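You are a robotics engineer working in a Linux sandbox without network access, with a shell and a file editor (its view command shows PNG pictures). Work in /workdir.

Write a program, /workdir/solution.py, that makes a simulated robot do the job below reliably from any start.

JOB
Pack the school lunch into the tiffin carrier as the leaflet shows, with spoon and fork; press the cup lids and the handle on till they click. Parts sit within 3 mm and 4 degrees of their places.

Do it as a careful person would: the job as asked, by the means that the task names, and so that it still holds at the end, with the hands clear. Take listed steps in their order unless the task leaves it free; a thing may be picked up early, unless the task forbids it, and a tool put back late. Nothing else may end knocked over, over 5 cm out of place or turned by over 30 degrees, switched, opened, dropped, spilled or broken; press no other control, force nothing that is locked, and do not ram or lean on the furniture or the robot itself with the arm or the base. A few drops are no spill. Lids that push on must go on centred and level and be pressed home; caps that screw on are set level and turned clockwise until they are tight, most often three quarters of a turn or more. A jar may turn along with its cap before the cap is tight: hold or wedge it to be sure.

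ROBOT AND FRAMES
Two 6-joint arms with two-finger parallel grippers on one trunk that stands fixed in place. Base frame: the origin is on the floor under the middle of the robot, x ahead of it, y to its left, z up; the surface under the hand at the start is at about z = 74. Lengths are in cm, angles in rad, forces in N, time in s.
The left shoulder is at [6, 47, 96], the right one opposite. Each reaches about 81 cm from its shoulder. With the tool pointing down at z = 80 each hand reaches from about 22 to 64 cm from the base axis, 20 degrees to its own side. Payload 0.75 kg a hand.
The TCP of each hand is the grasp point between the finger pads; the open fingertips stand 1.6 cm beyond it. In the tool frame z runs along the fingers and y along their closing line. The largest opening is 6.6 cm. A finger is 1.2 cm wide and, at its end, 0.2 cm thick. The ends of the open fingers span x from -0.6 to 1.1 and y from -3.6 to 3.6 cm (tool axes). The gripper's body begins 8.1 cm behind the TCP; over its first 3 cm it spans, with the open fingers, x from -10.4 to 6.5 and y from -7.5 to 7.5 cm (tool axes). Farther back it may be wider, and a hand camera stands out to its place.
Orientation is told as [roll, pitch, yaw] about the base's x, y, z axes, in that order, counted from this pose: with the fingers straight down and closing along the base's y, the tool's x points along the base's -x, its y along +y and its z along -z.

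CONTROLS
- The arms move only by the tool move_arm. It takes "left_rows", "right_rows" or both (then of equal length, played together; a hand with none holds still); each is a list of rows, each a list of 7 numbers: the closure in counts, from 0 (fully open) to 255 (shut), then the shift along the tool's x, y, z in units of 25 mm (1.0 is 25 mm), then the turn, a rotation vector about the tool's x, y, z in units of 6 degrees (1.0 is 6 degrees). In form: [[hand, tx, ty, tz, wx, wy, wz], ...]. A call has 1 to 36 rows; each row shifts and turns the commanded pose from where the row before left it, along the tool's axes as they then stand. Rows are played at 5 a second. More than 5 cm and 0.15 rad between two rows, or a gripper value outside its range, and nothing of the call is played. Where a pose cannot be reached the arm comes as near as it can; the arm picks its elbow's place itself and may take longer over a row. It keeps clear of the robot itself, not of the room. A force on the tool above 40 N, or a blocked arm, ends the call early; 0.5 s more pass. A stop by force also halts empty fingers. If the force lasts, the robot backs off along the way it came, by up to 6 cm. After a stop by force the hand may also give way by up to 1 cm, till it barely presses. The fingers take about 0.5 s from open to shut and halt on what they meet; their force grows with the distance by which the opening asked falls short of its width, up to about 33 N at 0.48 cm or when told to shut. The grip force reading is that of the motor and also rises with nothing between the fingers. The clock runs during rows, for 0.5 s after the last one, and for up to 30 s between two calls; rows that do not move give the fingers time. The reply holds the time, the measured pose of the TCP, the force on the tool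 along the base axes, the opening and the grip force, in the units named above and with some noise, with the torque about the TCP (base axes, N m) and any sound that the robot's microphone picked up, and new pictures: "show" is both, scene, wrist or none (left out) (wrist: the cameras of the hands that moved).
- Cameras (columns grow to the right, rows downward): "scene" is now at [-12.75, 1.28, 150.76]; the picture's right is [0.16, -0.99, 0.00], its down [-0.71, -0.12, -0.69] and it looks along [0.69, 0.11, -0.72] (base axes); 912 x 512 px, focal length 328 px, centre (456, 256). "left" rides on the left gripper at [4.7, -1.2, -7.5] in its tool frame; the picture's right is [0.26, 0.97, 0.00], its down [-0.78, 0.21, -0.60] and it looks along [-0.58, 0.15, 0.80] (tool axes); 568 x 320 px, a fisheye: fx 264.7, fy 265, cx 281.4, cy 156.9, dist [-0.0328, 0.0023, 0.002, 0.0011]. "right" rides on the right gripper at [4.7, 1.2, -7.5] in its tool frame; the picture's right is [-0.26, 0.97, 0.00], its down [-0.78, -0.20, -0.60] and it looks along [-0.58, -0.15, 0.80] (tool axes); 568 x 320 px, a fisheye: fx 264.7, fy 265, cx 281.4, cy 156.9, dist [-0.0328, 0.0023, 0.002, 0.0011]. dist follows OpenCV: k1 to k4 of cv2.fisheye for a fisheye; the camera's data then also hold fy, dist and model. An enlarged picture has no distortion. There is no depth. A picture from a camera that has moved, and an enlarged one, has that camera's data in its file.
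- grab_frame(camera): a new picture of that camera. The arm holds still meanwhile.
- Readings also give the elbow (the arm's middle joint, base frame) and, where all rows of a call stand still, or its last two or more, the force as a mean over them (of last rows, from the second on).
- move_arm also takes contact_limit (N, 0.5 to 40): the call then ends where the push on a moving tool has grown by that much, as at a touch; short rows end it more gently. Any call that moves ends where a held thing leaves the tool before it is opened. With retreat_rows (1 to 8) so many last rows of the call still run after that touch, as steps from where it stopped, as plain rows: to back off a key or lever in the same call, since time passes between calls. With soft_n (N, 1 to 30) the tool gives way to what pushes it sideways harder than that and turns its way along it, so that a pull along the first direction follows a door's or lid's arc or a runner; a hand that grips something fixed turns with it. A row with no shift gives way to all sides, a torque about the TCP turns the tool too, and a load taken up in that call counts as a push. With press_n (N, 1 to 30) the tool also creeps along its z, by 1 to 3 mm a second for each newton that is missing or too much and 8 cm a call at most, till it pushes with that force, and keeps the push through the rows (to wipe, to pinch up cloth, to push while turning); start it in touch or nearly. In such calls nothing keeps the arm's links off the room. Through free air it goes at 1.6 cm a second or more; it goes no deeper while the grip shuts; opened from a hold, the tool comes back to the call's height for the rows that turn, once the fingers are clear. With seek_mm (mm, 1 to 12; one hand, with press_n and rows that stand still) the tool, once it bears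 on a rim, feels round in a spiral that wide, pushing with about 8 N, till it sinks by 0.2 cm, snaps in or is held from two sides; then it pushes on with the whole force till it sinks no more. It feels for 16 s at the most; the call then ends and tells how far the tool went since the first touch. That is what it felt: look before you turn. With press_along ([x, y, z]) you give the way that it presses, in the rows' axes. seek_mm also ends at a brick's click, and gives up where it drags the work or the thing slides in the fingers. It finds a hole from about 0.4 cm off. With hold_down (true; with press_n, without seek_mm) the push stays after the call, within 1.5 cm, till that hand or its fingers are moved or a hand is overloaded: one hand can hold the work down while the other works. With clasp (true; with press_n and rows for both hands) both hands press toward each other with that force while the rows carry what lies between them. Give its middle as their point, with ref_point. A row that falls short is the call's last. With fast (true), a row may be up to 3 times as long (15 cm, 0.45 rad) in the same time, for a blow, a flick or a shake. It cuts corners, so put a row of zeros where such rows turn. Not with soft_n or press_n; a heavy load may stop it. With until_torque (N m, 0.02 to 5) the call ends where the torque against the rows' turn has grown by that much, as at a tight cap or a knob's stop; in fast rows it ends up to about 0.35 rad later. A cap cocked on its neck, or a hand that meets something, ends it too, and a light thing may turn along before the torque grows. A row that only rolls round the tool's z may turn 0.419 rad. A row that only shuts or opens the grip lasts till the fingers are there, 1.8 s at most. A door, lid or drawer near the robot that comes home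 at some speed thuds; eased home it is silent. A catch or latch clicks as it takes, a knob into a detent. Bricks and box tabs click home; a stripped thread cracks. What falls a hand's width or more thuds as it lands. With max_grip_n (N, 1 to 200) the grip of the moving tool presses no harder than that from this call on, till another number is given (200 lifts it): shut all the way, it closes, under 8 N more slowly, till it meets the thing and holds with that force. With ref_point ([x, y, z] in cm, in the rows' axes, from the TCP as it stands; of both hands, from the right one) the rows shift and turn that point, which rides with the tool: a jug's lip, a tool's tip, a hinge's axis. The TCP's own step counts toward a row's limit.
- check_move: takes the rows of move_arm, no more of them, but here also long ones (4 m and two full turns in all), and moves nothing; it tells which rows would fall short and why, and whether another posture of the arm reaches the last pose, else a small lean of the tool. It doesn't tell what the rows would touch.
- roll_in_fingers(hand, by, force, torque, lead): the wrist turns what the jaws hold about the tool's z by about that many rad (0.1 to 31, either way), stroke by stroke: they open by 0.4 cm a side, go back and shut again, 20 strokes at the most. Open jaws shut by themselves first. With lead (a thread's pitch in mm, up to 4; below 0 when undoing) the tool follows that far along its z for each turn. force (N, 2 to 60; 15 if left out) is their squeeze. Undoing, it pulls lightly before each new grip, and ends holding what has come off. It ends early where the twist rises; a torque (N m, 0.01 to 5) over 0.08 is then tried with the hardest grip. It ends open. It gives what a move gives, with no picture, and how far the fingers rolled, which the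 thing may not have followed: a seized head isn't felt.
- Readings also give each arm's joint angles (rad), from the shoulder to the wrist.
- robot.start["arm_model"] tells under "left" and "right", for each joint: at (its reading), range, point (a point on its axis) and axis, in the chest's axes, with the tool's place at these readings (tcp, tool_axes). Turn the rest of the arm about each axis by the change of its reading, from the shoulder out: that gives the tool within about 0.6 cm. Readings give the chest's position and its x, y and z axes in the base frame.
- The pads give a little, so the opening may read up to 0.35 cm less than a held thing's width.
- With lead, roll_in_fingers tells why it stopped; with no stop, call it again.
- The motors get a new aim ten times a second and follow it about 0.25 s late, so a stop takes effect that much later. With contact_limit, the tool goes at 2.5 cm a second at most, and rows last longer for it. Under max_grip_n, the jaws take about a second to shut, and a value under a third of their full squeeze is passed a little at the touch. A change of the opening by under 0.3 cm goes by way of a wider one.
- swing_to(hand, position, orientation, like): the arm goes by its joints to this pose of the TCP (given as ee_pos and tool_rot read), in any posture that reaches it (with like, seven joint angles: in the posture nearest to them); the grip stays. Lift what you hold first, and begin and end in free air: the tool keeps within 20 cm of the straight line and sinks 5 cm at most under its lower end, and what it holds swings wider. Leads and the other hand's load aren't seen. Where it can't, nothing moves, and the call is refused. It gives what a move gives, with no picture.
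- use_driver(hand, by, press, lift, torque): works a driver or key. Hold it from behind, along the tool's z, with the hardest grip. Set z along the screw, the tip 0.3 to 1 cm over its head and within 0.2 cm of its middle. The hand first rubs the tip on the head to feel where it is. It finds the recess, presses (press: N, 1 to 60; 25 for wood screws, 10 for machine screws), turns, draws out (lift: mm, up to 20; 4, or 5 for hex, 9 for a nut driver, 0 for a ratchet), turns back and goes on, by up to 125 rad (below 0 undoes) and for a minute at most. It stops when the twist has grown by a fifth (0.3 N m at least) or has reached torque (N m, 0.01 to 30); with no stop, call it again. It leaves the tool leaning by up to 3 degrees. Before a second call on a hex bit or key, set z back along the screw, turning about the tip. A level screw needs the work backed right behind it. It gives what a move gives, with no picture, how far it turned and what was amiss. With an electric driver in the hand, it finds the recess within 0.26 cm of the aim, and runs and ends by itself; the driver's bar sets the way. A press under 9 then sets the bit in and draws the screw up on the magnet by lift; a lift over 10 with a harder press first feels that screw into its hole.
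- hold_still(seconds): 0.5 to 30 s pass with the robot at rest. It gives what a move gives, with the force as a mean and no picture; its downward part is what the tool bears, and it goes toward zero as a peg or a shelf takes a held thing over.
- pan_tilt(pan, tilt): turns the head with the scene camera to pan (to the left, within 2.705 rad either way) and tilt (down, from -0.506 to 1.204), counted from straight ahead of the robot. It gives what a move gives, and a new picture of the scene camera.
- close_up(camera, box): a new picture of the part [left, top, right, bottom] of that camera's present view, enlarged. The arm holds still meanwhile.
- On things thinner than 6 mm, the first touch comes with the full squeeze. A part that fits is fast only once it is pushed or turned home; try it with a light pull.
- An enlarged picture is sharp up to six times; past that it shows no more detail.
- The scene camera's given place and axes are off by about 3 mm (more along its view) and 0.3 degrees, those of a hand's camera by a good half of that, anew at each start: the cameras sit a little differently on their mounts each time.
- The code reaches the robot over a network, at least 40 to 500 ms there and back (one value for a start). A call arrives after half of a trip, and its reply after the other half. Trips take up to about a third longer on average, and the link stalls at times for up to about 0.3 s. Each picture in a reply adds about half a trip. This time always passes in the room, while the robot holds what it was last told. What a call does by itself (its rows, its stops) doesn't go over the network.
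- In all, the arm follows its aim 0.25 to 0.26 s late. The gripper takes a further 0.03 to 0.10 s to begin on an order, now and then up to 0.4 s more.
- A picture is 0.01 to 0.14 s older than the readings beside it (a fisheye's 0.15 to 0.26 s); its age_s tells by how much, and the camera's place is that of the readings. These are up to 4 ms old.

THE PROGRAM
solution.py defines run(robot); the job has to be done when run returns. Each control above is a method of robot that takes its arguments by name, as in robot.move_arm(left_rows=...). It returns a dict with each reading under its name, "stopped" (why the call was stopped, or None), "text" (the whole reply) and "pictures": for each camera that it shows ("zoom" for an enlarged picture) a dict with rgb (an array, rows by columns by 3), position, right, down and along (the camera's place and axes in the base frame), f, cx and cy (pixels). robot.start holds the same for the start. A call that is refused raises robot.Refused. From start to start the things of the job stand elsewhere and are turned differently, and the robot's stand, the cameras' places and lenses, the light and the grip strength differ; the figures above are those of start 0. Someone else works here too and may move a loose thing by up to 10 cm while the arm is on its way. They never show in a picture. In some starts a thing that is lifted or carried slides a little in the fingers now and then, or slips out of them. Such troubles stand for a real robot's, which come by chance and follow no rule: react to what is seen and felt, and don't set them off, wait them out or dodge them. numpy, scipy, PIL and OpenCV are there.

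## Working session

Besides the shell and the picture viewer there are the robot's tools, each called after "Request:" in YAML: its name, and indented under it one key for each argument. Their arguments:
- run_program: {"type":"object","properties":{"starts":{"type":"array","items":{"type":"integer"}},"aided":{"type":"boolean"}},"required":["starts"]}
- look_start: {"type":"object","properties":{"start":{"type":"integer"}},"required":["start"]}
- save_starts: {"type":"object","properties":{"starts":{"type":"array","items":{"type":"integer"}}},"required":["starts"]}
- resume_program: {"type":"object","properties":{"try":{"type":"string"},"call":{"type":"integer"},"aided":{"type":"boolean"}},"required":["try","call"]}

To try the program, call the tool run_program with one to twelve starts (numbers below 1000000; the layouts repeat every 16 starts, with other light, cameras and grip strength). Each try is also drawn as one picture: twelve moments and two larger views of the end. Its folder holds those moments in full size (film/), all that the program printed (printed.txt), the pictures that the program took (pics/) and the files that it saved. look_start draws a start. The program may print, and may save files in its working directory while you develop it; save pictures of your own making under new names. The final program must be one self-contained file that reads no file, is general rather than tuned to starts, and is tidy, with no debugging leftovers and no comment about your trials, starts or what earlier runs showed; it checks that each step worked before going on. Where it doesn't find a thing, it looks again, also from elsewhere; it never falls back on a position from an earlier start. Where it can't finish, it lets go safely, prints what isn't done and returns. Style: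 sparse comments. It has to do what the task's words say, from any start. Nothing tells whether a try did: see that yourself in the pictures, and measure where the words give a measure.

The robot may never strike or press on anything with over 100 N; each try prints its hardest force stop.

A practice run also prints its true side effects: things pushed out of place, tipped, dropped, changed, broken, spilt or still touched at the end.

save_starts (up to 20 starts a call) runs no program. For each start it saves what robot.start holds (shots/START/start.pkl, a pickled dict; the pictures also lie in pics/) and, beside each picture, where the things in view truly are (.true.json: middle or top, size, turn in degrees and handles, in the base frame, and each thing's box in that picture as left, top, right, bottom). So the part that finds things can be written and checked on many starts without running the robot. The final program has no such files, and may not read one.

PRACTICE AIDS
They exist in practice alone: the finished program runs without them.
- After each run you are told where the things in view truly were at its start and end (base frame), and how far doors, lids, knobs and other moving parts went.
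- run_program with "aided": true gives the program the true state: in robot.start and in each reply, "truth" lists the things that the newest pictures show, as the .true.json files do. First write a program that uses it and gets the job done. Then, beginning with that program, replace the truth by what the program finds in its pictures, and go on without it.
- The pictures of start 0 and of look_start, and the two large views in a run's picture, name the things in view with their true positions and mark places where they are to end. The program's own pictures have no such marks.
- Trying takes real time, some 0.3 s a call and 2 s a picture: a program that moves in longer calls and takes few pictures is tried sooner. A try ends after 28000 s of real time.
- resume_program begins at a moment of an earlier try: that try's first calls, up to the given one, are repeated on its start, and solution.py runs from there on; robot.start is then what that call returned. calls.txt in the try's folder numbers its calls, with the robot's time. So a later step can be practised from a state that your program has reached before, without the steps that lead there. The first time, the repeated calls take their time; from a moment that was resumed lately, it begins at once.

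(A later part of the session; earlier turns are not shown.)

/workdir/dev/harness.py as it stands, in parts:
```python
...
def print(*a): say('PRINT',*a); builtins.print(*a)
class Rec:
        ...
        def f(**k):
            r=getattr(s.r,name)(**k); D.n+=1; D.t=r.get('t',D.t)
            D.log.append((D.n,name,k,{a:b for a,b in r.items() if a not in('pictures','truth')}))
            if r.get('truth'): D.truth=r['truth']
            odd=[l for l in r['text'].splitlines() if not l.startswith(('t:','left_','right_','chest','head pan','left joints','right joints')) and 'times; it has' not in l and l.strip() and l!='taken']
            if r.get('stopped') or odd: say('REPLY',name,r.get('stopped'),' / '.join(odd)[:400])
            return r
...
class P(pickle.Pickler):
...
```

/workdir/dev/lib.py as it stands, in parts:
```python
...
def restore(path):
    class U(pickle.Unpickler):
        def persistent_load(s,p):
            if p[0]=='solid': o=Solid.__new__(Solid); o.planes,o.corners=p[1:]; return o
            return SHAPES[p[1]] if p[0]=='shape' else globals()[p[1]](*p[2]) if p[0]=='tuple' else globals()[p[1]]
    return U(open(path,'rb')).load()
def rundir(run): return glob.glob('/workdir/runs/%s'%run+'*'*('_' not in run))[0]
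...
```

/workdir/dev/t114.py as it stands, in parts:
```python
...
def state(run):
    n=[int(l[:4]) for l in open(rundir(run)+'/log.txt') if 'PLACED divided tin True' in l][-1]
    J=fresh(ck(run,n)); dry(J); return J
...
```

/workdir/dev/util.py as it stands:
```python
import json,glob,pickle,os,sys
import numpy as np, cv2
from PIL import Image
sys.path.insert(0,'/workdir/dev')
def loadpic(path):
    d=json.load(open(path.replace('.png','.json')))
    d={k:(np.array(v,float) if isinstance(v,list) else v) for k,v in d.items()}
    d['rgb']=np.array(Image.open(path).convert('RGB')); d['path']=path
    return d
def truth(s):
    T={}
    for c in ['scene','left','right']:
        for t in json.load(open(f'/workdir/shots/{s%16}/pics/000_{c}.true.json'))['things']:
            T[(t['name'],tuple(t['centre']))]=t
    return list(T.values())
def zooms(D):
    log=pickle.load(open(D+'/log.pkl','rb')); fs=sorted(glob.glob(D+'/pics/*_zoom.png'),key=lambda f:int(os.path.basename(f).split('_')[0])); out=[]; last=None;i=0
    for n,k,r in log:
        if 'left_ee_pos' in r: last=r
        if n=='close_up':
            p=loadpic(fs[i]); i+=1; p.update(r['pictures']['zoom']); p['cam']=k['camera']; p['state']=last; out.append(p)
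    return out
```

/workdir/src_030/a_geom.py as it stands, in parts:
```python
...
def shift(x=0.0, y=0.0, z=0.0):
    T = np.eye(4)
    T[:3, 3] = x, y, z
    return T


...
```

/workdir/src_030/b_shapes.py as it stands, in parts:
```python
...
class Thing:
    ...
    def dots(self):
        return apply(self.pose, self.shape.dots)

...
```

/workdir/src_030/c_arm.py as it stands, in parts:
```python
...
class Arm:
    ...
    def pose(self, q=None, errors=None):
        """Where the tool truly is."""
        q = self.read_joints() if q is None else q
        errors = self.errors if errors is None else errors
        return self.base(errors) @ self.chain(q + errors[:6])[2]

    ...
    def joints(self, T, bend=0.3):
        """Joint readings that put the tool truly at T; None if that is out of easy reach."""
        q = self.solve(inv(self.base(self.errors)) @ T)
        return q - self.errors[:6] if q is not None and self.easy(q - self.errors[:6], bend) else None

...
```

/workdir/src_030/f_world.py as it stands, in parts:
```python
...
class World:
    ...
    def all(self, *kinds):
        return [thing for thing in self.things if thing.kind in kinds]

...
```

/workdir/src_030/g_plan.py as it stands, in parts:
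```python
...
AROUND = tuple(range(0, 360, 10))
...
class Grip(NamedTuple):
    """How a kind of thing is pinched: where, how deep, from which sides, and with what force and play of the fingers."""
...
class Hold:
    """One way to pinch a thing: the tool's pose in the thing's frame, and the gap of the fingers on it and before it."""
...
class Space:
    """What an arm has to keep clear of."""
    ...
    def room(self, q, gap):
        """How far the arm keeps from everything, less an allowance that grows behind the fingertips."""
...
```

```bash
cd /workdir; cat src/f_world.py; sed -n 1,75p src/b_shapes.py
```

```text
# ---------------------------------------------------------------- the table

MIDDLE = np.array([47.0, 21.0, TABLE + 3])
SLOTS = shift(0, 3.2, 0.6), shift(0, -3.2, 0.6)
POCKETS = shift(-POCKET, 0, 8.5), shift(POCKET, 0, 8.5)
ON_RIM = 0.2, 0.25
TINS = "noodle tin", "plain tin", "divided tin"


class World:
    """What is known of the table, and the ways to look at it."""

    def __init__(self, link, arms):
        self.link, self.arms = link, arms
        self.head = Camera([0.35, 0.35, 0.6, 0.006, 0.006, 0.006])
        self.things, self.clutter, self.wall = [], np.zeros((0, 3)), np.inf
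        self.snags = []
        self.whole = None

    def all(self, *kinds):
        return [thing for thing in self.things if thing.kind in kinds]

    def frame(self):
        return self.all("frame")[0]

    def loads(self):
        for arm in self.arms:
            if arm.load:
                arm.load.pose = arm.pose() @ arm.grip
        return [arm.load for arm in self.arms if arm.load]

    def riders(self, thing):
        """What stands in the frame, or in the cutlery stand."""
        reach = {"frame": POCKET + 0.5, "stand": 4.2}.get(thing.kind, 0)
        return [other for other in self.things if other is not thing and apart(other.pose, thing.pose) < reach
                and other.pose[2, 3] > TABLE + 0.25 and other not in self.loads()]

    def scene_view(self, picture):
        view = View(picture, self.head, camera_pose(picture))
        view.blockers = [(solid, inv(view.pose) @ pose) for arm in self.arms for solid, pose in arm.body()]
        return view

    def turn_head(self, pan=0.3, tilt=0.8):
        self.whole = self.scene_view(self.link.call("pan_tilt", pan=pan, tilt=tilt)["pictures"]["scene"])
        self.wall = left_edge(self.whole)

    def map_room(self):
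        self.whole.update()
        self.wall = left_edge(self.whole) + 0.2
        self.clutter = clutter(self.whole, self.things, self.wall)

    def scene(self, focus=MIDDLE, zoom=2.2):
        half = self.whole.size / 2 / zoom
        middle = np.clip(self.whole.project(focus), half, self.whole.size - half)
        corners = [int(v) for v in np.r_[middle - half, middle + half]]
        return self.scene_view(self.link.call("close_up", camera="scene", box=corners)["pictures"]["zoom"])

    def hand(self, arm, calibrated=True):
        picture = straightened(self.link.call("grab_frame", camera=arm.side)["pictures"][arm.side])
        q, fingers = arm.read_joints(), [(arm.solid(pieces=3), inv(arm.eye()))]
        if calibrated:
            return View(picture, Camera([0.1] * 3 + [0.003] * 3, arm.gain), arm.camera(q, arm.errors), fingers)
        return View(picture, arm, q, fingers)

    def close_views(self, arm, thing):
        return [self.hand(arm), self.scene(thing.middle(), 5)]

    def fit(self, arm, views, groups, reach=0.3):
        """Fits things to a hand's picture (the first) and others, and learns from it where that hand is."""
        before = views[0].pose
        adjust(views, groups, self.things, [views[0].owner], reach)
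        arm.nudge = views[0].pose @ inv(before) @ arm.nudge
        if arm.load:
            arm.grip = inv(arm.pose()) @ arm.load.pose

    def standing(self, thing, slide=0.3):
        """The thing, with all that it carries, as it may move in a fit."""
        if thing.kind == "frame":
            return Loose([thing], [slide, slide, 0, 0, 0, 0.15 * slide], riders=self.riders(thing))
        if thing.packed:
            return Loose([thing], [slide, slide, 0, 0, 0, 0.2 * slide * bool(thing.shape.turns)])
        for stand, offset in itertools.product(self.all("stand"), SLOTS):
            slot = stand.pose @ offset
            if thing.kind in CUTLERY and apart(slot, thing.pose) < 2 and lean_of(thing.pose) < 0.5:
                return slotted(thing, slot)
        return resting(thing, slide, thing.kind in FOOD and self.bed(thing))

    def bed(self, food):
        """How high above the table food lies, and the doubt about that; None where it isn't known what it lies on."""
        height, tin = food.pose[2, 3] - TABLE, self.open_tin()
        if height > 1.2:
            floor = tin.pose[2, 3] + tin.shape.floor - TABLE if tin else np.inf
            return (floor, 0.06) if abs(height - floor) < 0.5 else None
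        for tray in self.all("tray"):
            inside = min(TRAY - np.abs(apply(inv(tray.pose), food.pose[:3, 3])[:2]))
            return (0.38, 0.08) if inside > 1.8 else (0, 0.05) if inside < -1.8 else ON_RIM

    def survey(self, views):
        """Looks for the things that are not known yet."""
        for kind in COUNTS:
            if self.lacking(kind):
                self.things += (self.with_cutlery(views, find(views, kind, self.things, self.wall, 4, 0.25)) if kind == "stand"
                                else find(views, kind, self.things, self.wall, self.lacking(kind), 0.38))

    def lacking(self, kind):
        return COUNTS[kind] - len(self.all(kind))

    def with_cutlery(self, views, stands):
        """The likeliest stand with the spoon and the fork in their slots; nothing if no stand holds any."""
        others, best = [thing for thing in self.things if thing.kind not in (*CUTLERY, "stand")], (0.12, [])
        for stand, slots in itertools.product(stands, (SLOTS, SLOTS[::-1])):
            pair = [Thing(kind, stand.pose @ offset) for kind, offset in zip(CUTLERY, slots)]
            groups = [slotted(piece, piece.pose) for piece in pair]
            adjust(views, groups, [stand, *others], reach=0.5)
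            heads = [edge_share(views, piece, [*others, *pair], lambda marks: marks[:, 2] > 9) for piece in pair]
            best = max(best, (stand.score * np.mean(heads + [group.support for group in groups]), [stand, *pair]), key=first)
        return best[1]

    def sort_cutlery(self, views):
        """Tells which slot of the stand holds the spoon and which the fork."""
        found = self.with_cutlery(views, self.all("stand"))
        if found:
            self.things = [thing for thing in self.things if thing.kind not in CUTLERY] + found[1:]

    def refresh(self, arm, views):
        """Fits all things that stand about anew, and looks for those that are gone; tells whether any has moved."""
        carried = self.loads() + self.riders(self.frame())
        groups = [self.standing(thing) for thing in self.things if thing not in carried]
        self.fit(arm, views, groups)
        gone = []
        for group in groups:
            thing = group.things[0]
            if group.shows() and still_there(views, group, self.things):
                thing.lost = False
            else:
                group.undo()
                if group.shows() and thing.kind not in CUTLERY and not thing.lost:
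                    thing.lost = True
                    gone.append((thing, thing.pose))
        return any([self.find_again(thing, views) and apart(thing.pose, was) > 0.5 for thing, was in gone])

    def open_tin(self):
        tins = [tin for tin in self.all(*TINS, "lid") if tin.packed]
        top = max(tins, key=lambda tin: tin.pose[2, 3], default=None)
        return top if top and top.kind != "lid" else None

    def tray_rise(self, point):
        return shift(z=0.38 * any((np.abs(apply(inv(tray.pose), point)[:2]) < TRAY).all() for tray in self.all("tray")))

    def find_slotted(self, views, lost, known):
        """The matches for a spoon or fork in the stand or in a pocket of the frame."""
        slots = [stand.pose @ offset for stand in self.all("stand") for offset in SLOTS]
        slots += [self.frame().pose @ offset for offset in POCKETS]
        pieces = [Thing(lost.kind, slot) for slot in slots if apart(slot, lost.pose) < 3]
        for piece in pieces:
            group = slotted(piece, piece.pose)
            adjust(views, [group], known, reach=0.5)
            piece.score = likeness(views, group, known)
        return [piece for piece in pieces if piece.score > 0.45]

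    def find_again(self, thing, views):
        """Looks for a lost thing on the table and in the open tin."""
        riders, home, tin = self.riders(thing), thing.pose, self.open_tin()
        known = [other for other in self.things if not other.lost and other is not thing and other not in riders]
        if thing.kind == "frame" and riders:
            matches = find_stack(views, thing, riders)
        elif thing.kind in CUTLERY:
            matches = self.find_slotted(views, thing, known)
        else:
            matches = [match for match in find(views, thing.kind, known, self.wall, 3, 0.45)
                       if apart(match.pose, home) < 20 or match.score > 0.7]
            if tin and thing.shape.radius < 3 and apart(home, tin.pose) < 16:
                spots = [spot for spot in itertools.product(np.arange(-3.75, 4, 1.5), repeat=2) if np.hypot(*spot) < 4.5]
                for rise in (0, 1.5, 3.0):
                    seeds = [tin.pose @ shift(*spot, tin.shape.floor + rise) for spot in spots]
                    seeds = [seed for seed in seeds if patch_share(views, thing.kind, seed, known) > 0.2]
                    for match in find(views, thing.kind, known, self.wall, 4, 0.45, seeds):
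                        match.score -= 0.15 * abs(match.pose[2, 3] - tin.pose[2, 3] - tin.shape.floor)
                        matches += [match] * bool(match.score > 0.35 and apart(match.pose, tin.pose) < 6.2 - thing.shape.radius)
        if thing.kind in LIES and not any(match.score > 0.7 or thing.kind in CUTLERY for match in matches):
            matches += find_lying(views, thing, known, self.tray_rise)
        if not matches:
            return False
        found = max(matches, key=lambda match: match.score).pose
        back = yaw_of(home) - yaw_of(found)
        found = found @ turn(2, back - thing.shape.askew(back))
        thing.pose, thing.lost = found, False
        if thing.kind in FOOD:
            adjust(views, [self.standing(thing)], known, reach=0.15)
        for rider in riders:
            rider.pose = found @ inv(home) @ rider.pose
        return True


# ---------------------------------------------------------------- shapes

TIP = 1.6
FULL_GAP = 6.6
POST = 6.25
SHOULDER = 18.3
POCKET = 7.6
CAP_SEAT = 2.2
DIVIDER = 3.0
TRAY = 10.8, 7.0
# How a thing's inside differs from its outside in Lab colour; zeros stand for any difference.
ANY, DARK = (0, 0, 0), (-1, 0, 0)
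TEAL, BROWN, YELLOW = (0, -1.2, -0.6), (-0.2, 1.4, 0.2), (0, 0, 1)


def box(x0, x1, y0, y1, z0, z1):
    return np.array(list(itertools.product((x0, x1), (y0, y1), (z0, z1))), float)


def ring(r, z, n=16, wide=None):
    a = (np.arange(n) + 0.5) * 2 * np.pi / n
    return np.column_stack([r * np.cos(a), (wide or r) * np.sin(a), np.full(n, float(z))])


def segment(a, b, step):
    n = max(2, int(np.linalg.norm(np.subtract(b, a)) / step))
    return np.linspace(a, b, 2 * n + 1)[1::2]


class Solid:
    """Convex pieces, each given by its corners."""

    def __init__(self, pieces):
        faces = [np.unique(ConvexHull(piece).equations.round(4), axis=0) for piece in pieces]
        most = max(map(len, faces))
        self.planes = np.array([np.resize(f, (most, 4)) for f in faces], np.float32)
        self.corners = np.vstack(pieces)

    def heights(self, points):
        return self.planes[..., :3] @ np.asarray(points, np.float32).T + self.planes[..., 3:]

    def distance(self, points):
        return self.heights(points).max(1).min(0)

    def hides(self, points, eye, grown):
        a, b = self.heights([eye]) - grown, self.heights(points) - grown
        cross = a / np.where(np.abs(a - b) < 1e-6, 1e-6, a - b)
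        enter = np.where(a > 0, np.where(b < 0, cross, 2), 0).max(1)
        leave = np.where((a <= 0) & (b > 0), cross, 1).min(1)
        return (enter < leave).any(0)


class Shape:
    """A part: convex pieces, dots on its surface, and the edges and round skins that show in pictures."""

    def __init__(self, radius, height, turns, weight=0.3, floor=0.0):
        self.radius, self.height, self.turns, self.weight, self.floor = radius, height, turns, weight, floor
        self.pieces = []
        self.dots = np.zeros((0, 3))
        self.edges = np.zeros((0, 12))
        self.skins = np.zeros((0, 9))

    def fill(self, corners, dots):
        self.pieces.append(corners)
        self.dots = np.vstack([self.dots, dots])

    def edge(self, points, along, out, tone):
        self.edges = np.vstack([self.edges, np.hstack(np.broadcast_arrays(points, unit(along), out, tone))])

    def skin(self, points, normals, tone):
        self.skins = np.vstack([self.skins, np.hstack(np.broadcast_arrays(points, unit(normals), tone))])

    def circle(self, r, z, tone=ANY, wide=None):
```

```bash
cd /workdir/dev; export OMP_NUM_THREADS=1 OPENBLAS_NUM_THREADS=1; cat t112.py; time python3 t113.py $(ls ../runs | grep -E "^(028|029|030)_") 2>&1 | tail -32
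```

```text
# held fritter over the tin: believed (before each fit) against true place, both relative to the frame
from lib import *
import re
def rel(d):
    T=d['truth']; F=[t for t in T if 'frame' in t['name']]
    if not F: return
    F=F[0]; mine=[t for t in d['things'] if t.kind=='frame'][0]; y0=yaw_of(mine.pose); y=y0+wrap(np.radians(F['yaw'])-y0,np.pi); Q=inv(flat(*F['centre'][:2],TABLE,y))
    g=[g for g in d['groups'] if g.things[0].kind=='fritter']
    if not g: return
    t=g[0].things[0]; b=apply(inv(mine.pose),t.middle())
    c=[(np.linalg.norm(apply(Q,x['centre'])-b),i) for i,x in enumerate(T) if 'fritter' in x['name']]
    if not c: return
    x=T[min(c)[1]]; return b,apply(Q,x['centre']),x['tilt'],x['yaw']
if __name__=='__main__':
  for a in sys.argv[1:]:
    run,n0,n1=a.split(':'); print(run)
    for f in sorted(glob.glob(rundir(run)+'/f*.pkl')):
        n=int(f[-8:-4])
        if int(n0)<=n<=int(n1):
            r=rel(restore(f))
            if r: print('  ',n,'believed',r[0],'true',r[1],'diff',r[1]-r[0],'tilt',r[2],'yaw',r[3])
030_79 367 at [1. 1.] lean 15 drop 1.0 heading   41 roll  -0 held [-0.03  0.06  1.53] gap 3.37>3.90 F 8.0 shift [-0.02  0.11 -0.01] dt 1.6 tilt 0 jump [-0.09  0.77] fwd/side [ 0.43 -0.64]
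029_73 371 at [1. 1.] lean 15 drop 1.2 heading   41 roll  -0 held [0.12 0.05 1.72] gap 3.34>3.87 F 7.4 shift [-0.01  0.    0.  ] dt 1.3 tilt 1 jump [-0.07  0.43] fwd/side [ 0.23 -0.37]
030_79 621 at [ 1. -1.] lean 15 drop 1.0 heading  -37 roll   0 held [ 0.27 -0.05  1.81] gap 3.31>3.81 F 5.4 shift [-0.03  0.02 -0.1 ] dt 1.0 tilt 5 jump [-0.23 -0.22] fwd/side [-0.05  0.32]
029_74 375 at [1. 1.] lean 22 drop 1.2 heading   40 roll  -0 held [ 0.24 -0.02  1.27] gap 3.38>3.98 F 8.2 shift [-0.06  0.04 -0.14] dt 1.0 tilt 0 jump [ 0.22 -0.12] fwd/side [0.09 0.24]
030_76 379 at [-1.  1.] lean 15 drop 1.2 heading  141 roll  -0 held [ 0.12 -0.07  1.76] gap 3.34>3.87 F 6.8 shift [ 0.03 -0.02 -0.01] dt 1.2 tilt 3 jump [0.11 0.22] fwd/side [0.06 0.24]
028_50 354 at [1. 1.] lean 15 drop 1.2 heading   39 roll  -0 held [0.05 0.   1.43] gap 3.38>3.91 F 5.5 shift [-0.02 -0.06  0.  ] dt 1.1 tilt 0 jump [0.22 0.11] fwd/side [0.24 0.06]
030_91 454 at [1. 1.] lean 15 drop 1.0 heading   40 roll   0 held [0.03 0.03 1.74] gap 3.39>3.93 F 6.5 shift [-0.03  0.07  0.01] dt 1.3 tilt 3 jump [ 0.19 -0.14] fwd/side [0.05 0.23]
029_67 451 at [-1.  1.] lean 15 drop 1.2 heading  140 roll  -0 held [ 0.27 -0.    1.73] gap 3.39>3.99 F 7.1 shift [-0.05  0.02  0.01] dt 1.2 tilt 3 jump [0.1  0.21] fwd/side [0.05 0.22]
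030_79 546 at [-1.  1.] lean 15 drop 0.8 heading  153 roll  -0 held [ 0.31 -0.05  1.85] gap 3.35>3.96 F 7.2 shift [0.05 0.08 0.07] dt 1.4 tilt 1 jump [-0.21 -0.01] fwd/side [ 0.19 -0.1 ]
029_75 423 at [-1.  1.] lean 15 drop 1.0 heading  141 roll  -1 held [ 0.15 -0.01  1.62] gap 3.39>3.91 F 6.7 shift [ 0.01 -0.02 -0.03] dt 1.2 tilt 1 jump [-0.07 -0.18] fwd/side [-0.06 -0.18]
029_75 367 at [1. 1.] lean 18 drop 1.2 heading   42 roll  -0 held [0.21 0.02 1.66] gap 3.38>3.90 F 7.9 shift [-0.03  0.05  0.01] dt 1.1 tilt 0 jump [0.07 0.17] fwd/side [ 0.17 -0.08]
030_85 417 at [-1.  1.] lean 8 drop 1.0 heading  150 roll  -0 held [ 0.08 -0.05  1.6 ] gap 3.38>3.90 F 6.1 shift [-0.08  0.07 -0.16] dt 1.2 tilt 1 jump [ 0.16 -0.09] fwd/side [-0.18  0.01]
030_81 354 at [1. 1.] lean 15 drop 1.2 heading   41 roll  -0 held [0.27 0.01 1.77] gap 3.38>3.98 F 5.5 shift [-0.07 -0.01  0.12] dt 1.4 tilt 1 jump [0.04 0.17] fwd/side [ 0.14 -0.1 ]
028_56 375 at [1. 1.] lean 15 drop 1.0 heading   40 roll  -1 held [0.07 0.05 1.72] gap 3.41>3.99 F 6.1 shift [-0.11  0.09  0.03] dt 1.4 tilt 0 jump [-0.05  0.16] fwd/side [ 0.06 -0.16]
028_50 406 at [ 1. -1.] lean 15 drop 1.2 heading  -42 roll   0 held [ 0.44 -0.03  1.23] gap 3.39>3.90 F 5.9 shift [-0.08  0.06 -0.15] dt 1.2 tilt 0 jump [0.   0.17] fwd/side [-0.11 -0.13]
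028_61 407 at [1. 1.] lean 15 drop 1.0 heading   39 roll  -0 held [-0.   -0.01  1.35] gap 3.40>4.00 F 5.2 shift [ 0.    0.02 -0.06] dt 1.2 tilt 0 jump [0.14 0.05] fwd/side [0.14 0.05]
028_53 444 at [ 1. -1.] lean 15 drop 1.2 heading  -39 roll  -0 held [0.29 0.02 1.46] gap 3.38>3.87 F 6.9 shift [-0.1   0.   -0.01] dt 1.3 tilt 1 jump [-0.12 -0.  ] fwd/side [-0.09  0.08]
030_76 434 at [-1. -1.] lean 15 drop 1.2 heading -139 roll   1 held [ 0.24 -0.06  1.52] gap 3.41>4.00 F 8.0 shift [0. 0. 0.] dt 1.2 tilt 0 jump [-0.04  0.09] fwd/side [-0.03  0.1 ]
030_81 390 at [-1.  1.] lean 15 drop 1.0 heading  140 roll   0 held [ 0.13 -0.04  1.6 ] gap 3.39>3.91 F 5.5 shift [0.03 0.05 0.06] dt 1.4 tilt 0 jump [-0.01  0.09] fwd/side [0.06 0.06]
029_67 477 at [ 1. -1.] lean 15 drop 1.2 heading  -30 roll  -0 held [-0.03  0.    1.17] gap 3.35>3.88 F 7.4 shift [ 0.04 -0.02 -0.04] dt 1.3 tilt 0 jump [ 0.01 -0.08] fwd/side [0.05 0.06]
028_54 334 at [1. 1.] lean 15 drop 1.2 heading   41 roll  -0 held [0.08 0.05 1.57] gap 3.40>4.00 F 5.6 shift [-0.15  0.07 -0.02] dt 1.0 tilt 0 jump [0.01 0.07] fwd/side [ 0.05 -0.05]
029_71 388 at [ 1. -1.] lean 15 drop 1.2 heading  -39 roll  -1 held [0.21 0.01 1.42] gap 3.42>4.03 F 3.5 shift [-0.03  0.01 -0.15] dt 1.1 tilt 1 jump [-0.05 -0.03] fwd/side [-0.02  0.05]
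028_61 456 at [ 1. -1.] lean 15 drop 1.0 heading  -40 roll   0 held [0.05 0.04 1.51] gap 3.41>4.00 F 5.5 shift [ 0.    0.01 -0.01] dt 1.2 tilt 1 jump [ 0.03 -0.  ] fwd/side [ 0.03 -0.02]
028_54 395 at [ 1. -1.] lean 15 drop 1.0 heading  -40 roll   1 held [ 0.24 -0.01  1.24] gap 3.42>4.02 F 5.9 shift [-0.02  0.01  0.  ] dt 1.0 tilt 0 jump [-0.    0.02] fwd/side [-0.01 -0.01]
real	0m1.209s
user	0m1.006s
sys	0m0.119s
```

```bash
cd /workdir; sed -n 175,222p src/b_shapes.py
```

```text
Joints stick-slip (~0.7mm scatter); no injected noise. Fine-correct with the wrist joints only.
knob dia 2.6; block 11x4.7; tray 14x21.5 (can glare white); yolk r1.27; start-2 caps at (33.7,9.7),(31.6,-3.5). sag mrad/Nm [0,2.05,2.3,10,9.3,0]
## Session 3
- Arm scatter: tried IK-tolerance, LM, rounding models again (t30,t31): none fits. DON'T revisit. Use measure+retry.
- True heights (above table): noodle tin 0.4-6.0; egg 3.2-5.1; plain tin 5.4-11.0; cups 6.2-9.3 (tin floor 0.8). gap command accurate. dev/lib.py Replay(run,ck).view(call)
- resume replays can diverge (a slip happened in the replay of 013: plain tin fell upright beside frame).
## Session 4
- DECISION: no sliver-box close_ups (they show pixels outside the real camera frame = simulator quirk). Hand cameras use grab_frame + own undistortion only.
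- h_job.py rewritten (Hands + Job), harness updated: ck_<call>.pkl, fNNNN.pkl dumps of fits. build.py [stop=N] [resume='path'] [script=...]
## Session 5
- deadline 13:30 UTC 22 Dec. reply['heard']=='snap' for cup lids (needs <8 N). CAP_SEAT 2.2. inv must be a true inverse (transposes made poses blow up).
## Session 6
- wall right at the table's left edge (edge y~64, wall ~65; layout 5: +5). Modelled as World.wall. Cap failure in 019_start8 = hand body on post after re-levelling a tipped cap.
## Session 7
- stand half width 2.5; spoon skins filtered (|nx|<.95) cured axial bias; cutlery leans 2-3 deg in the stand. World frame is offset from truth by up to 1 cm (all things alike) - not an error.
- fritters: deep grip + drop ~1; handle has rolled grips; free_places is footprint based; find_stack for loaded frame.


def make_shapes():
    frame = Shape(8.2, 19.7, 2, 1.0)
    frame.wall(5.85, 0, 0.9)
    frame.circle(5.85, 0.9)
    frame.circle(5.55, 0.9)
    for side in (-1, 1):
        u, p = side * POST, side * POCKET
        frame.block(u - 0.15, u + 0.15, -0.9, 0.9, 0, SHOULDER, marked=(2,), step=0.8)
        frame.block(u - 0.15, u + 0.15, -0.475, 0.475, SHOULDER, 19.7, marked=(2,), step=0.25)
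        for face, (y0, y1, z) in itertools.product((u - 0.15, u + 0.15), ((-0.9, -0.5, SHOULDER), (0.5, 0.9, SHOULDER), (-0.45, 0.45, 19.7))):
            frame.line((face, y0, z), (face, y1, z), step=0.12)
        frame.block(p - 0.55, p + 0.55, -0.95, 0.95, 8.3, 13.5, marked=(2,), step=0.6)
        frame.oblong(p - 0.55, p + 0.55, -0.95, 0.95, 13.5)
        frame.oblong(p - 0.25, p + 0.25, -0.69, 0.69, 13.5)

    divided = tin_shape(4, 0.8)
    divided.block(-5.6, 5.6, -0.06, 0.06, 0.8, DIVIDER)
    divided.block(-0.06, 0.06, -5.6, 5.6, 0.8, DIVIDER)
    for side in (-0.06, 0.06):
        divided.line((-5.5, side, DIVIDER), (5.5, side, DIVIDER))
        divided.line((side, -5.5, DIVIDER), (side, 5.5, DIVIDER))
    crest = segment((-5.6, 0, DIVIDER), (5.6, 0, DIVIDER), 0.12)
    divided.dots = np.vstack([divided.dots, crest, crest[:, [1, 0, 2]]])

    lid = Shape(5.85, 2.8, 0, 0.8)
    lid.drum(5.85, 0, 0.9)
    lid.drum(3.0, 0.9, 1.3)
    lid.drum(1.3, 1.3, 2.8)
    lid.circle(5.85, 0.6)
    lid.circle(5.84, 0.9)
    lid.circle(1.28, 2.8)

    egg = Shape(2.55, 1.9, 2)
    egg.fill(np.vstack([ring(2.55, 1.9, 12, 2.05), ring(1.3, 0.2, 12, 1.05)]),
             np.vstack([ring(2.55, 1.9, 50, 2.05), ring(2.1, 0.9, 20, 1.7), ring(1.2, 1.9, 8)]))
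    egg.circle(2.55, 1.9, wide=2.05)
    egg.circle(1.27, 1.92, YELLOW)

    fritter = Shape(1.75, 2.9, 0)
    fritter.ball(np.array([1.7, 1.7, 1.44]), 1.45, BROWN)

    closed = cap_shape(CAP_SEAT)
    closed.drum(2.2, 0, CAP_SEAT)

    handle = Shape(7.0, 4.8, 2)
    handle.block(-6.9, 6.9, -1.3, 1.3, 0, 0.48)
```

```bash
cd /workdir/dev; export OMP_NUM_THREADS=1 OPENBLAS_NUM_THREADS=1; python3 t112.py 030_start79:360:420 029_start73:365:400 030_start78:420:480 2>&1 | head -60; python3 - <<'E'
from lib import *
d=restore(rundir('030_start79')+'/'+sorted(f for f in os.listdir(rundir('030_start79')) if f.startswith('f037') and f.endswith('pkl'))[0])
for t in d['truth']:
    if 'fritter' in t['name'] or 'divid' in t['name'] or 'tin' in t['name']: print(t)
E
grep -n "" ../runs/030_start79/log.txt | sed -n '/^[0-9]*: 35[0-9]/,/^[0-9]*: 39[0-9]/p' | cut -c1-220 | head -50
```

```text
030_start79
   360 believed [ 2.33  2.14 18.23] true [ 2.4  2.1 18.1] diff [ 0.07 -0.04 -0.13] tilt 0 yaw -140.0
   365 believed [ 2.14  2.15 14.23] true [ 2.1  2.2 14.4] diff [-0.04  0.05  0.17] tilt 0 yaw -139.0
   371 believed [ 2.19  2.23 12.65] true [ 2.1  3.  12.6] diff [-0.09  0.77 -0.05] tilt 0 yaw -135.0
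   375 believed [ 2.04  3.02 12.65] true [ 2.1  3.  12.6] diff [ 0.06 -0.02 -0.05] tilt 0 yaw -135.0
   379 believed [-39.36 -18.74   1.42] true [-39.3 -18.3   1.4] diff [ 0.06  0.44 -0.02] tilt 0 yaw -10.0
   381 believed [ 2.04  3.01 12.69] true [ 2.1  3.  12.6] diff [ 0.06 -0.01 -0.09] tilt 0 yaw -135.0
   395 believed [-39.37 -18.7    1.42] true [-39.3 -18.3   1.4] diff [ 0.07  0.4  -0.02] tilt 0 yaw -10.0
   397 believed [ 1.68  2.43 12.65] true [ 1.7  2.4 12.6] diff [ 0.02 -0.03 -0.05] tilt 0 yaw -133.0
   404 believed [ 1.7   2.41 13.09] true [ 1.8  2.5 13. ] diff [ 0.1   0.09 -0.09] tilt 0 yaw -133.0
   407 believed [ 2.17  2.19 12.8 ] true [ 2.2  2.2 12.8] diff [0.03 0.01 0.  ] tilt 0 yaw -132.0
   414 believed [ 2.06  2.32 12.65] true [ 1.9  2.2 12.6] diff [-0.16 -0.12 -0.05] tilt 0 yaw -131.0
   418 believed [ 1.83  2.18 12.65] true [ 1.9  2.2 12.6] diff [ 0.07  0.02 -0.05] tilt 0 yaw -131.0
029_start73
   369 believed [ 2.18  2.33 14.55] true [ 2.08  2.33 14.7 ] diff [-0.1  -0.    0.15] tilt 1 yaw -8.0
   375 believed [ 2.16  2.2  12.65] true [ 2.09  2.63 12.6 ] diff [-0.07  0.43 -0.05] tilt 0 yaw -7.0
   379 believed [ 2.14  2.75 12.65] true [ 2.09  2.63 12.6 ] diff [-0.05 -0.12 -0.05] tilt 0 yaw -7.0
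   383 believed [ -6.98 -23.66   1.45] true [ -7.22 -23.36   1.4 ] diff [-0.24  0.29 -0.05] tilt 0 yaw -78.0
   385 believed [ 2.13  2.7  12.72] true [ 2.09  2.63 12.6 ] diff [-0.03 -0.07 -0.12] tilt 0 yaw -7.0
   392 believed [ 1.9   2.89 12.97] true [ 2.    2.73 13.  ] diff [ 0.09 -0.16  0.03] tilt 1 yaw -8.0
   396 believed [ 2.1   2.25 13.02] true [ 2.18  2.13 13.  ] diff [ 0.08 -0.13 -0.02] tilt 1 yaw -8.0
030_start78
   424 believed [-2.23  2.17 12.65] true [-2.3  2.2 12.6] diff [-0.07  0.03 -0.05] tilt 0 yaw -149.0
   428 believed [-37.88  -7.38   1.45] true [-37.7  -7.5   1.4] diff [ 0.18 -0.12 -0.05] tilt 0 yaw -146.0
   431 believed [-31.14 -11.43   1.71] true [-30.9 -11.5   1.8] diff [ 0.24 -0.07  0.09] tilt 0 yaw 37.0
   437 believed [-31.18 -11.25   8.31] true [-31.  -11.2   8.4] diff [0.18 0.05 0.09] tilt 1 yaw 38.0
   440 believed [ 2.28 -2.23 18.46] true [ 2.3 -2.1 18.3] diff [ 0.02  0.13 -0.16] tilt 0 yaw 87.0
   446 believed [ 2.11 -2.25 14.44] true [ 2.1 -2.1 14.4] diff [-0.01  0.15 -0.04] tilt 1 yaw 88.0
   452 believed [ 2.12 -2.18 12.65] true [ 2.1 -2.1 12.6] diff [-0.02  0.08 -0.05] tilt 0 yaw 88.0
   456 believed [-37.85  -7.49   1.43] true [-37.7  -7.5   1.4] diff [ 0.15 -0.01 -0.03] tilt 0 yaw -146.0
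   459 believed [-37.89  -7.51   1.42] true [-37.7  -7.5   1.4] diff [ 0.19  0.01 -0.02] tilt 0 yaw -146.0
   465 believed [-37.59  -7.5    8.13] true [-37.5  -7.4   8.2] diff [0.09 0.1  0.07] tilt 0 yaw -146.0
   468 believed [-2.49 -2.11 18.38] true [-2.5 -2.  18.3] diff [-0.01  0.11 -0.08] tilt 0 yaw -145.0
   472 believed [-2.22 -2.27 14.62] true [-2.1 -2.2 14.7] diff [0.12 0.07 0.08] tilt 1 yaw -145.0
   478 believed [-2.18 -2.16 12.65] true [-2.2 -2.1 12.6] diff [-0.02  0.06 -0.05] tilt 0 yaw -144.0
{'name': 'noodle tin', 'centre': [52.9, 22.4, 77.2], 'size': [11.7, 11.7, 5.6], 'yaw': -33.0, 'tilt': 0, 'foot_top_z': [74.4, 80.0]}
{'name': 'plain tin', 'centre': [52.9, 22.3, 82.2], 'size': [11.7, 11.7, 5.6], 'yaw': 6.0, 'tilt': 0, 'foot_top_z': [79.4, 85.0]}
{'name': 'divided tin', 'centre': [52.9, 22.4, 87.2], 'size': [11.7, 11.7, 5.6], 'yaw': 91.0, 'tilt': 0, 'foot_top_z': [84.4, 90.0]}
{'name': 'sweet rice fritter', 'centre': [29.2, 42.6, 75.6], 'size': [3.5, 3.5, 2.9], 'yaw': -39.0, 'tilt': 12, 'foot_top_z': [73.7, 77.6]}
{'name': 'sweet rice fritter', 'centre': [55.8, 20.4, 86.6], 'size': [3.5, 3.5, 2.9], 'yaw': -135.0, 'tilt': 0, 'foot_top_z': [85.2, 88.1]}
{'name': 'sweet rice fritter', 'centre': [34.5, 61.8, 75.4], 'size': [3.5, 3.5, 2.9], 'yaw': -10.0, 'tilt': 0, 'foot_top_z': [74.0, 76.9]}
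{'name': 'sweet rice fritter', 'centre': [35.7, 44.8, 75.8], 'size': [3.5, 3.5, 2.9], 'yaw': -87.0, 'tilt': 0, 'foot_top_z': [74.4, 77.3]}
297: 351  715.1   fit f0351 cam [0.01 0.11 0.01 | -0.1 0.0 0.0] fritter 0.79/108 [0.08 0.06 0.08 | -0.0 0.0 0.0]
298: 352  716.6   settle True 1 [-0.01 0.01 0.06 | -0.1 0.2 -0.1]
299: 353  718.6   move z3.3 [0.07 0.00 0.02 | -0.0 -0.0 0.0] F [2.2, -0.5, 2.3]
300: 353  718.6   settle True 0 [0.07 0.00 0.02 | -0.0 -0.0 0.0]
301: 354  721.4   shut 3.37 7.9
302: 355  723.5   move z9.8 [0.07 -0.06 -0.10 | -0.2 -0.0 0.2] F [-0.4, 0.1, -5.2]
303: 357  723.5   fit f0357 cam [0.04 -0.05 0.04 | 0.0 0.0 0.0] fritter 0.75/83 [0.07 -0.01 -0.01 | -0.0 0.0 -0.0]
304: 357  723.5   grip off [-0.08 -0.05 -0.24 | -0.0 -0.2 -0.3] gap 3.37
305: 357  723.5 PUT fritter [55.66 19.76 85.2 ] way 3.67 () 1.0
306: 360  731.1   fit f0360 cam [-0.01 -0.06 0.09 | -0.0 -0.0 0.1] fritter 0.72/68 [-0.14 0.02 0.26 | 0.0 -0.2 0.0] frame 0.82/386 [-0.01 0.05 0.00 | 0.0 0.0 0.1] divided tin 0.67/386 [0.14 0.02 0.00 | -0.0 -0.0 1.5]
307: 362  734.3   settle True 2 [-0.04 -0.06 0.00 | -0.2 0.4 -0.2]
308: 363  736.5   move z15.7 [0.02 -0.04 0.02 | 0.0 0.2 0.1] F [-3.9, 1.0, 1.8]
309: 363  736.5   settle True 0 [0.01 -0.04 0.02 | 0.0 0.2 0.1]
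310: 365  736.5   fit f0365 cam [-0.04 0.01 -0.04 | -0.0 0.0 0.0] fritter 0.49/55 [-0.07 0.04 0.08 | 0.0 -0.1 0.0] frame 0.86/374 [-0.01 0.02 -0.00 | 0.0 0.0 -0.0] divided tin 0.68/357 [0.02 0.00 0.00 | -0.0 -0.0 -0.2]
311: 365  736.5   fit f0365 cam [-0.05 0.01 -0.05 | -0.0 -0.0 0.0] fritter 0.59/59 [-0.07 -0.04 0.05 | 0.0 -0.0 -0.0] frame 0.86/373 [-0.00 0.00 0.00 | 0.0 0.0 0.0] divided tin 0.69/357 [0.00 0.00 -0.00 | -0.0 -0.0 0.0]
312: 366  739.6   move z15.3 [-0.11 0.02 -0.01 | 0.1 0.2 0.1] F [-3.0, 0.9, 0.7]
313: 367  740.6   settle True 1 [-0.03 -0.02 0.02 | 0.0 -0.2 0.0]
314: 367  740.6   lower True (0, 0)
315: 369  744.2   move z18.3 [0.00 0.20 -0.01 | -0.1 -0.2 0.0] F [0.0, -0.2, -4.3]
316: 371  744.2   fit f0371 cam [0.01 -0.00 0.01 | -0.1 -0.0 0.1] frame 0.83/423 [0.01 -0.01 0.00 | 0.0 0.0 -0.0] divided tin 0.66/424 [0.01 0.00 -0.00 | 0.0 -0.0 0.3] fritter 0.62/94 [-0.28 -0.74 0.01 | 0.0 -0.0 -0.0]
317: 371  744.2   error fritter [-0.13  0.77  0.01] aside 0.78 h 0.01 lean 0.0 yaw 0.0
318: 375  749.6   fit f0375 cam [0.02 0.02 0.04 | 0.1 0.0 0.1] frame 0.79/420 [0.00 -0.01 0.00 | 0.0 0.0 -0.0] divided tin 0.63/484 [0.01 0.00 -0.00 | -0.0 -0.0 -0.1] fritter 0.63/83 [0.01 0.02 0.04 | -0.0 0.0 -0.0]
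319: 375  749.6   error fritter [-0.13  0.76  0.04] aside 0.77 h 0.04 lean 0.0 yaw 0.0
320: 375  749.6 PLACED fritter False try 1
321: 375  749.6 TRUTH frame [52.8, 22.5, 83.8] yaw -90.0 tilt 0.0 mine [53.58 22.02] -90.7 | divided tin [0.1 0.1] z[10.4 16. ] yaw -179 tilt 0 | fritter [2.1 3. ] z[11.2 14.1] yaw -45 tilt 0 | plain tin [0.2 0.1] z[ 5.4
322: 375  749.6 CHECKPOINT 375 done 9 cpu 290 06:06 MB 490
323: 375  749.6 TAKE left fritter [56.57 19.94 85.24] lean 30 w 3.2/3.8
324: 379  761.6   fit f0379 cam [-0.03 0.05 0.02 | 0.1 0.1 -0.0]
325: 381  761.6   fit f0381 cam [-0.05 -0.05 -0.13 | 0.1 -0.0 -0.0] fritter 0.64/90 [0.08 0.03 -0.04 | -0.0 0.0 -0.0]
326: 382  764.6   settle True 1 [0.08 -0.05 0.25 | -0.1 -0.3 0.2]
327: 383  766.6   move z14.6 [-0.01 0.06 0.00 | 0.1 -0.2 -0.4] F [-6.7, 4.2, 1.5]
328: 383  766.6   settle True 0 [-0.01 0.06 0.00 | 0.1 -0.2 -0.4]
329: 384  768.4   shut 2.92 5.8
330: 385  770.5 REPLY move_arm stopped in row 3 (left hand): the held thing left the tool; the commanded pose is now the measured one stopped in row 3 (left hand): the held thing left the tool; the commanded pose is now 
331: 385  770.5 PRINT Trying again: the left arm was stopped: stopped in row 3 (left hand): the held thing left the tool; the commanded pose is now the measured one.
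332: 387  772.9   move z14.9 [0.01 -0.10 0.10 | -0.0 -0.0 -0.1] F [0.5, -0.3, 2.1]
333: 388  773.6 TRUTH frame [52.8, 22.5, 83.8] yaw -90.0 tilt 0.0 mine [53.56 22.02] -90.7 | divided tin [0.  0.2] z[10.4 16. ] yaw -176 tilt 0 | fritter [1.7 2.4] z[11.2 14.1] yaw -43 tilt 0 | plain tin [0.  0.1] z[ 5.4
334: 388  773.6 CHECKPOINT 388 done 9 cpu 297 06:07 MB 490
335: 389  773.6 FIND fritter False [56.43 19.94 85.92] -> [56.43 19.94 85.92]
336: 391  786.8 FIND fritter True [56.43 19.94 85.92] -> [55.96 20.31 85.2 ]
```

```bash
cd /workdir/dev; export OMP_NUM_THREADS=1 OPENBLAS_NUM_THREADS=1; cat > t115.py <<'E'
# in-tin grips: room against how far the pads miss the fritter's middle
from t114 import *
run=sys.argv[1]; J=state(run); W=J.world; a=J.left; P=[p for p in J.places if p.kind=='fritter']; fr=W.all('fritter')
for p,t in zip(P,fr): t.pose=p.pose
def miss(ahead,depth):
    x,d=0.3-ahead,depth
    c=np.linspace(0,2,41); return 0 if d>=0 and x>=-0.35-0.4*d else min(np.hypot(max(-0.35-0.4*k-x,0),k-d) for k in c)
p,t=P[0],fr[0]
for off in ((0,0),(-.08,.8),(-.08,.43),(.3,.3),(-.25,-.25),(-.33,0),(-.3,.3)):
    t.pose=p.pose@shift(*off); S=Space(W,a,[t]); S.dots=S.dots[np.linalg.norm(S.dots-p.pose[:3,3],axis=1)<22]
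    out=[]
    for lean,ahead,depth in itertools.product((0,8,15,22,30),(0,.3,.5,.65,.8),(.15,0,-.15,-.3,-.45)):
        b=(-9,0)
        for ang in AROUND:
            h=Hold(Grip(1.45,depth,(3.35,3.35),(),7,.35,ahead=ahead),lean,ang,.25); T=t.pose@h.tool
            hd=(inv(p.pose)@T)[:2,0]
            if hd@[1,1]<0.7: continue
            q=a.joints(T)
            if q is not None: b=max(b,(float(S.room(q,3.6)),ang))
        out.append((round(miss(ahead,depth),2),round(b[0],2),lean,ahead,depth))
    print(off,[max((o for o in out if o[0]<=e),key=lambda o:o[1])[1:] for e in (0,.16,.31,.5)],flush=True)
E
time python3 t115.py 030_start79
```

```text
(0, 0) [(-0.08, 22, 0.65, 0), (-0.01, 22, 0.8, 0), (0.05, 22, 0.8, -0.15), (0.17, 22, 0.8, -0.45)]
(-0.08, 0.8) [(-0.14, 30, 0.65, 0), (-0.06, 22, 0.8, 0), (-0.0, 30, 0.65, -0.3), (0.11, 30, 0.8, -0.45)]
(-0.08, 0.43) [(-0.03, 30, 0.65, 0), (0.04, 30, 0.8, 0), (0.11, 30, 0.8, -0.15), (0.16, 30, 0.8, -0.3)]
(0.3, 0.3) [(0.01, 22, 0.5, 0), (0.07, 22, 0.5, -0.15), (0.13, 22, 0.5, -0.3), (0.2, 30, 0.8, -0.45)]
(-0.25, -0.25) [(-0.17, 15, 0.65, 0), (-0.11, 15, 0.65, -0.15), (-0.04, 15, 0.65, -0.3), (0.05, 22, 0.8, -0.45)]
(-0.33, 0) [(-0.08, 15, 0.65, 0), (-0.02, 15, 0.65, -0.15), (0.04, 15, 0.65, -0.3), (0.13, 22, 0.8, -0.45)]
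(-0.3, 0.3) [(-0.02, 22, 0.65, 0), (0.05, 22, 0.65, -0.15), (0.1, 22, 0.65, -0.3), (0.15, 22, 0.65, -0.45)]
real	0m26.656s
user	0m26.160s
sys	0m0.424s
```

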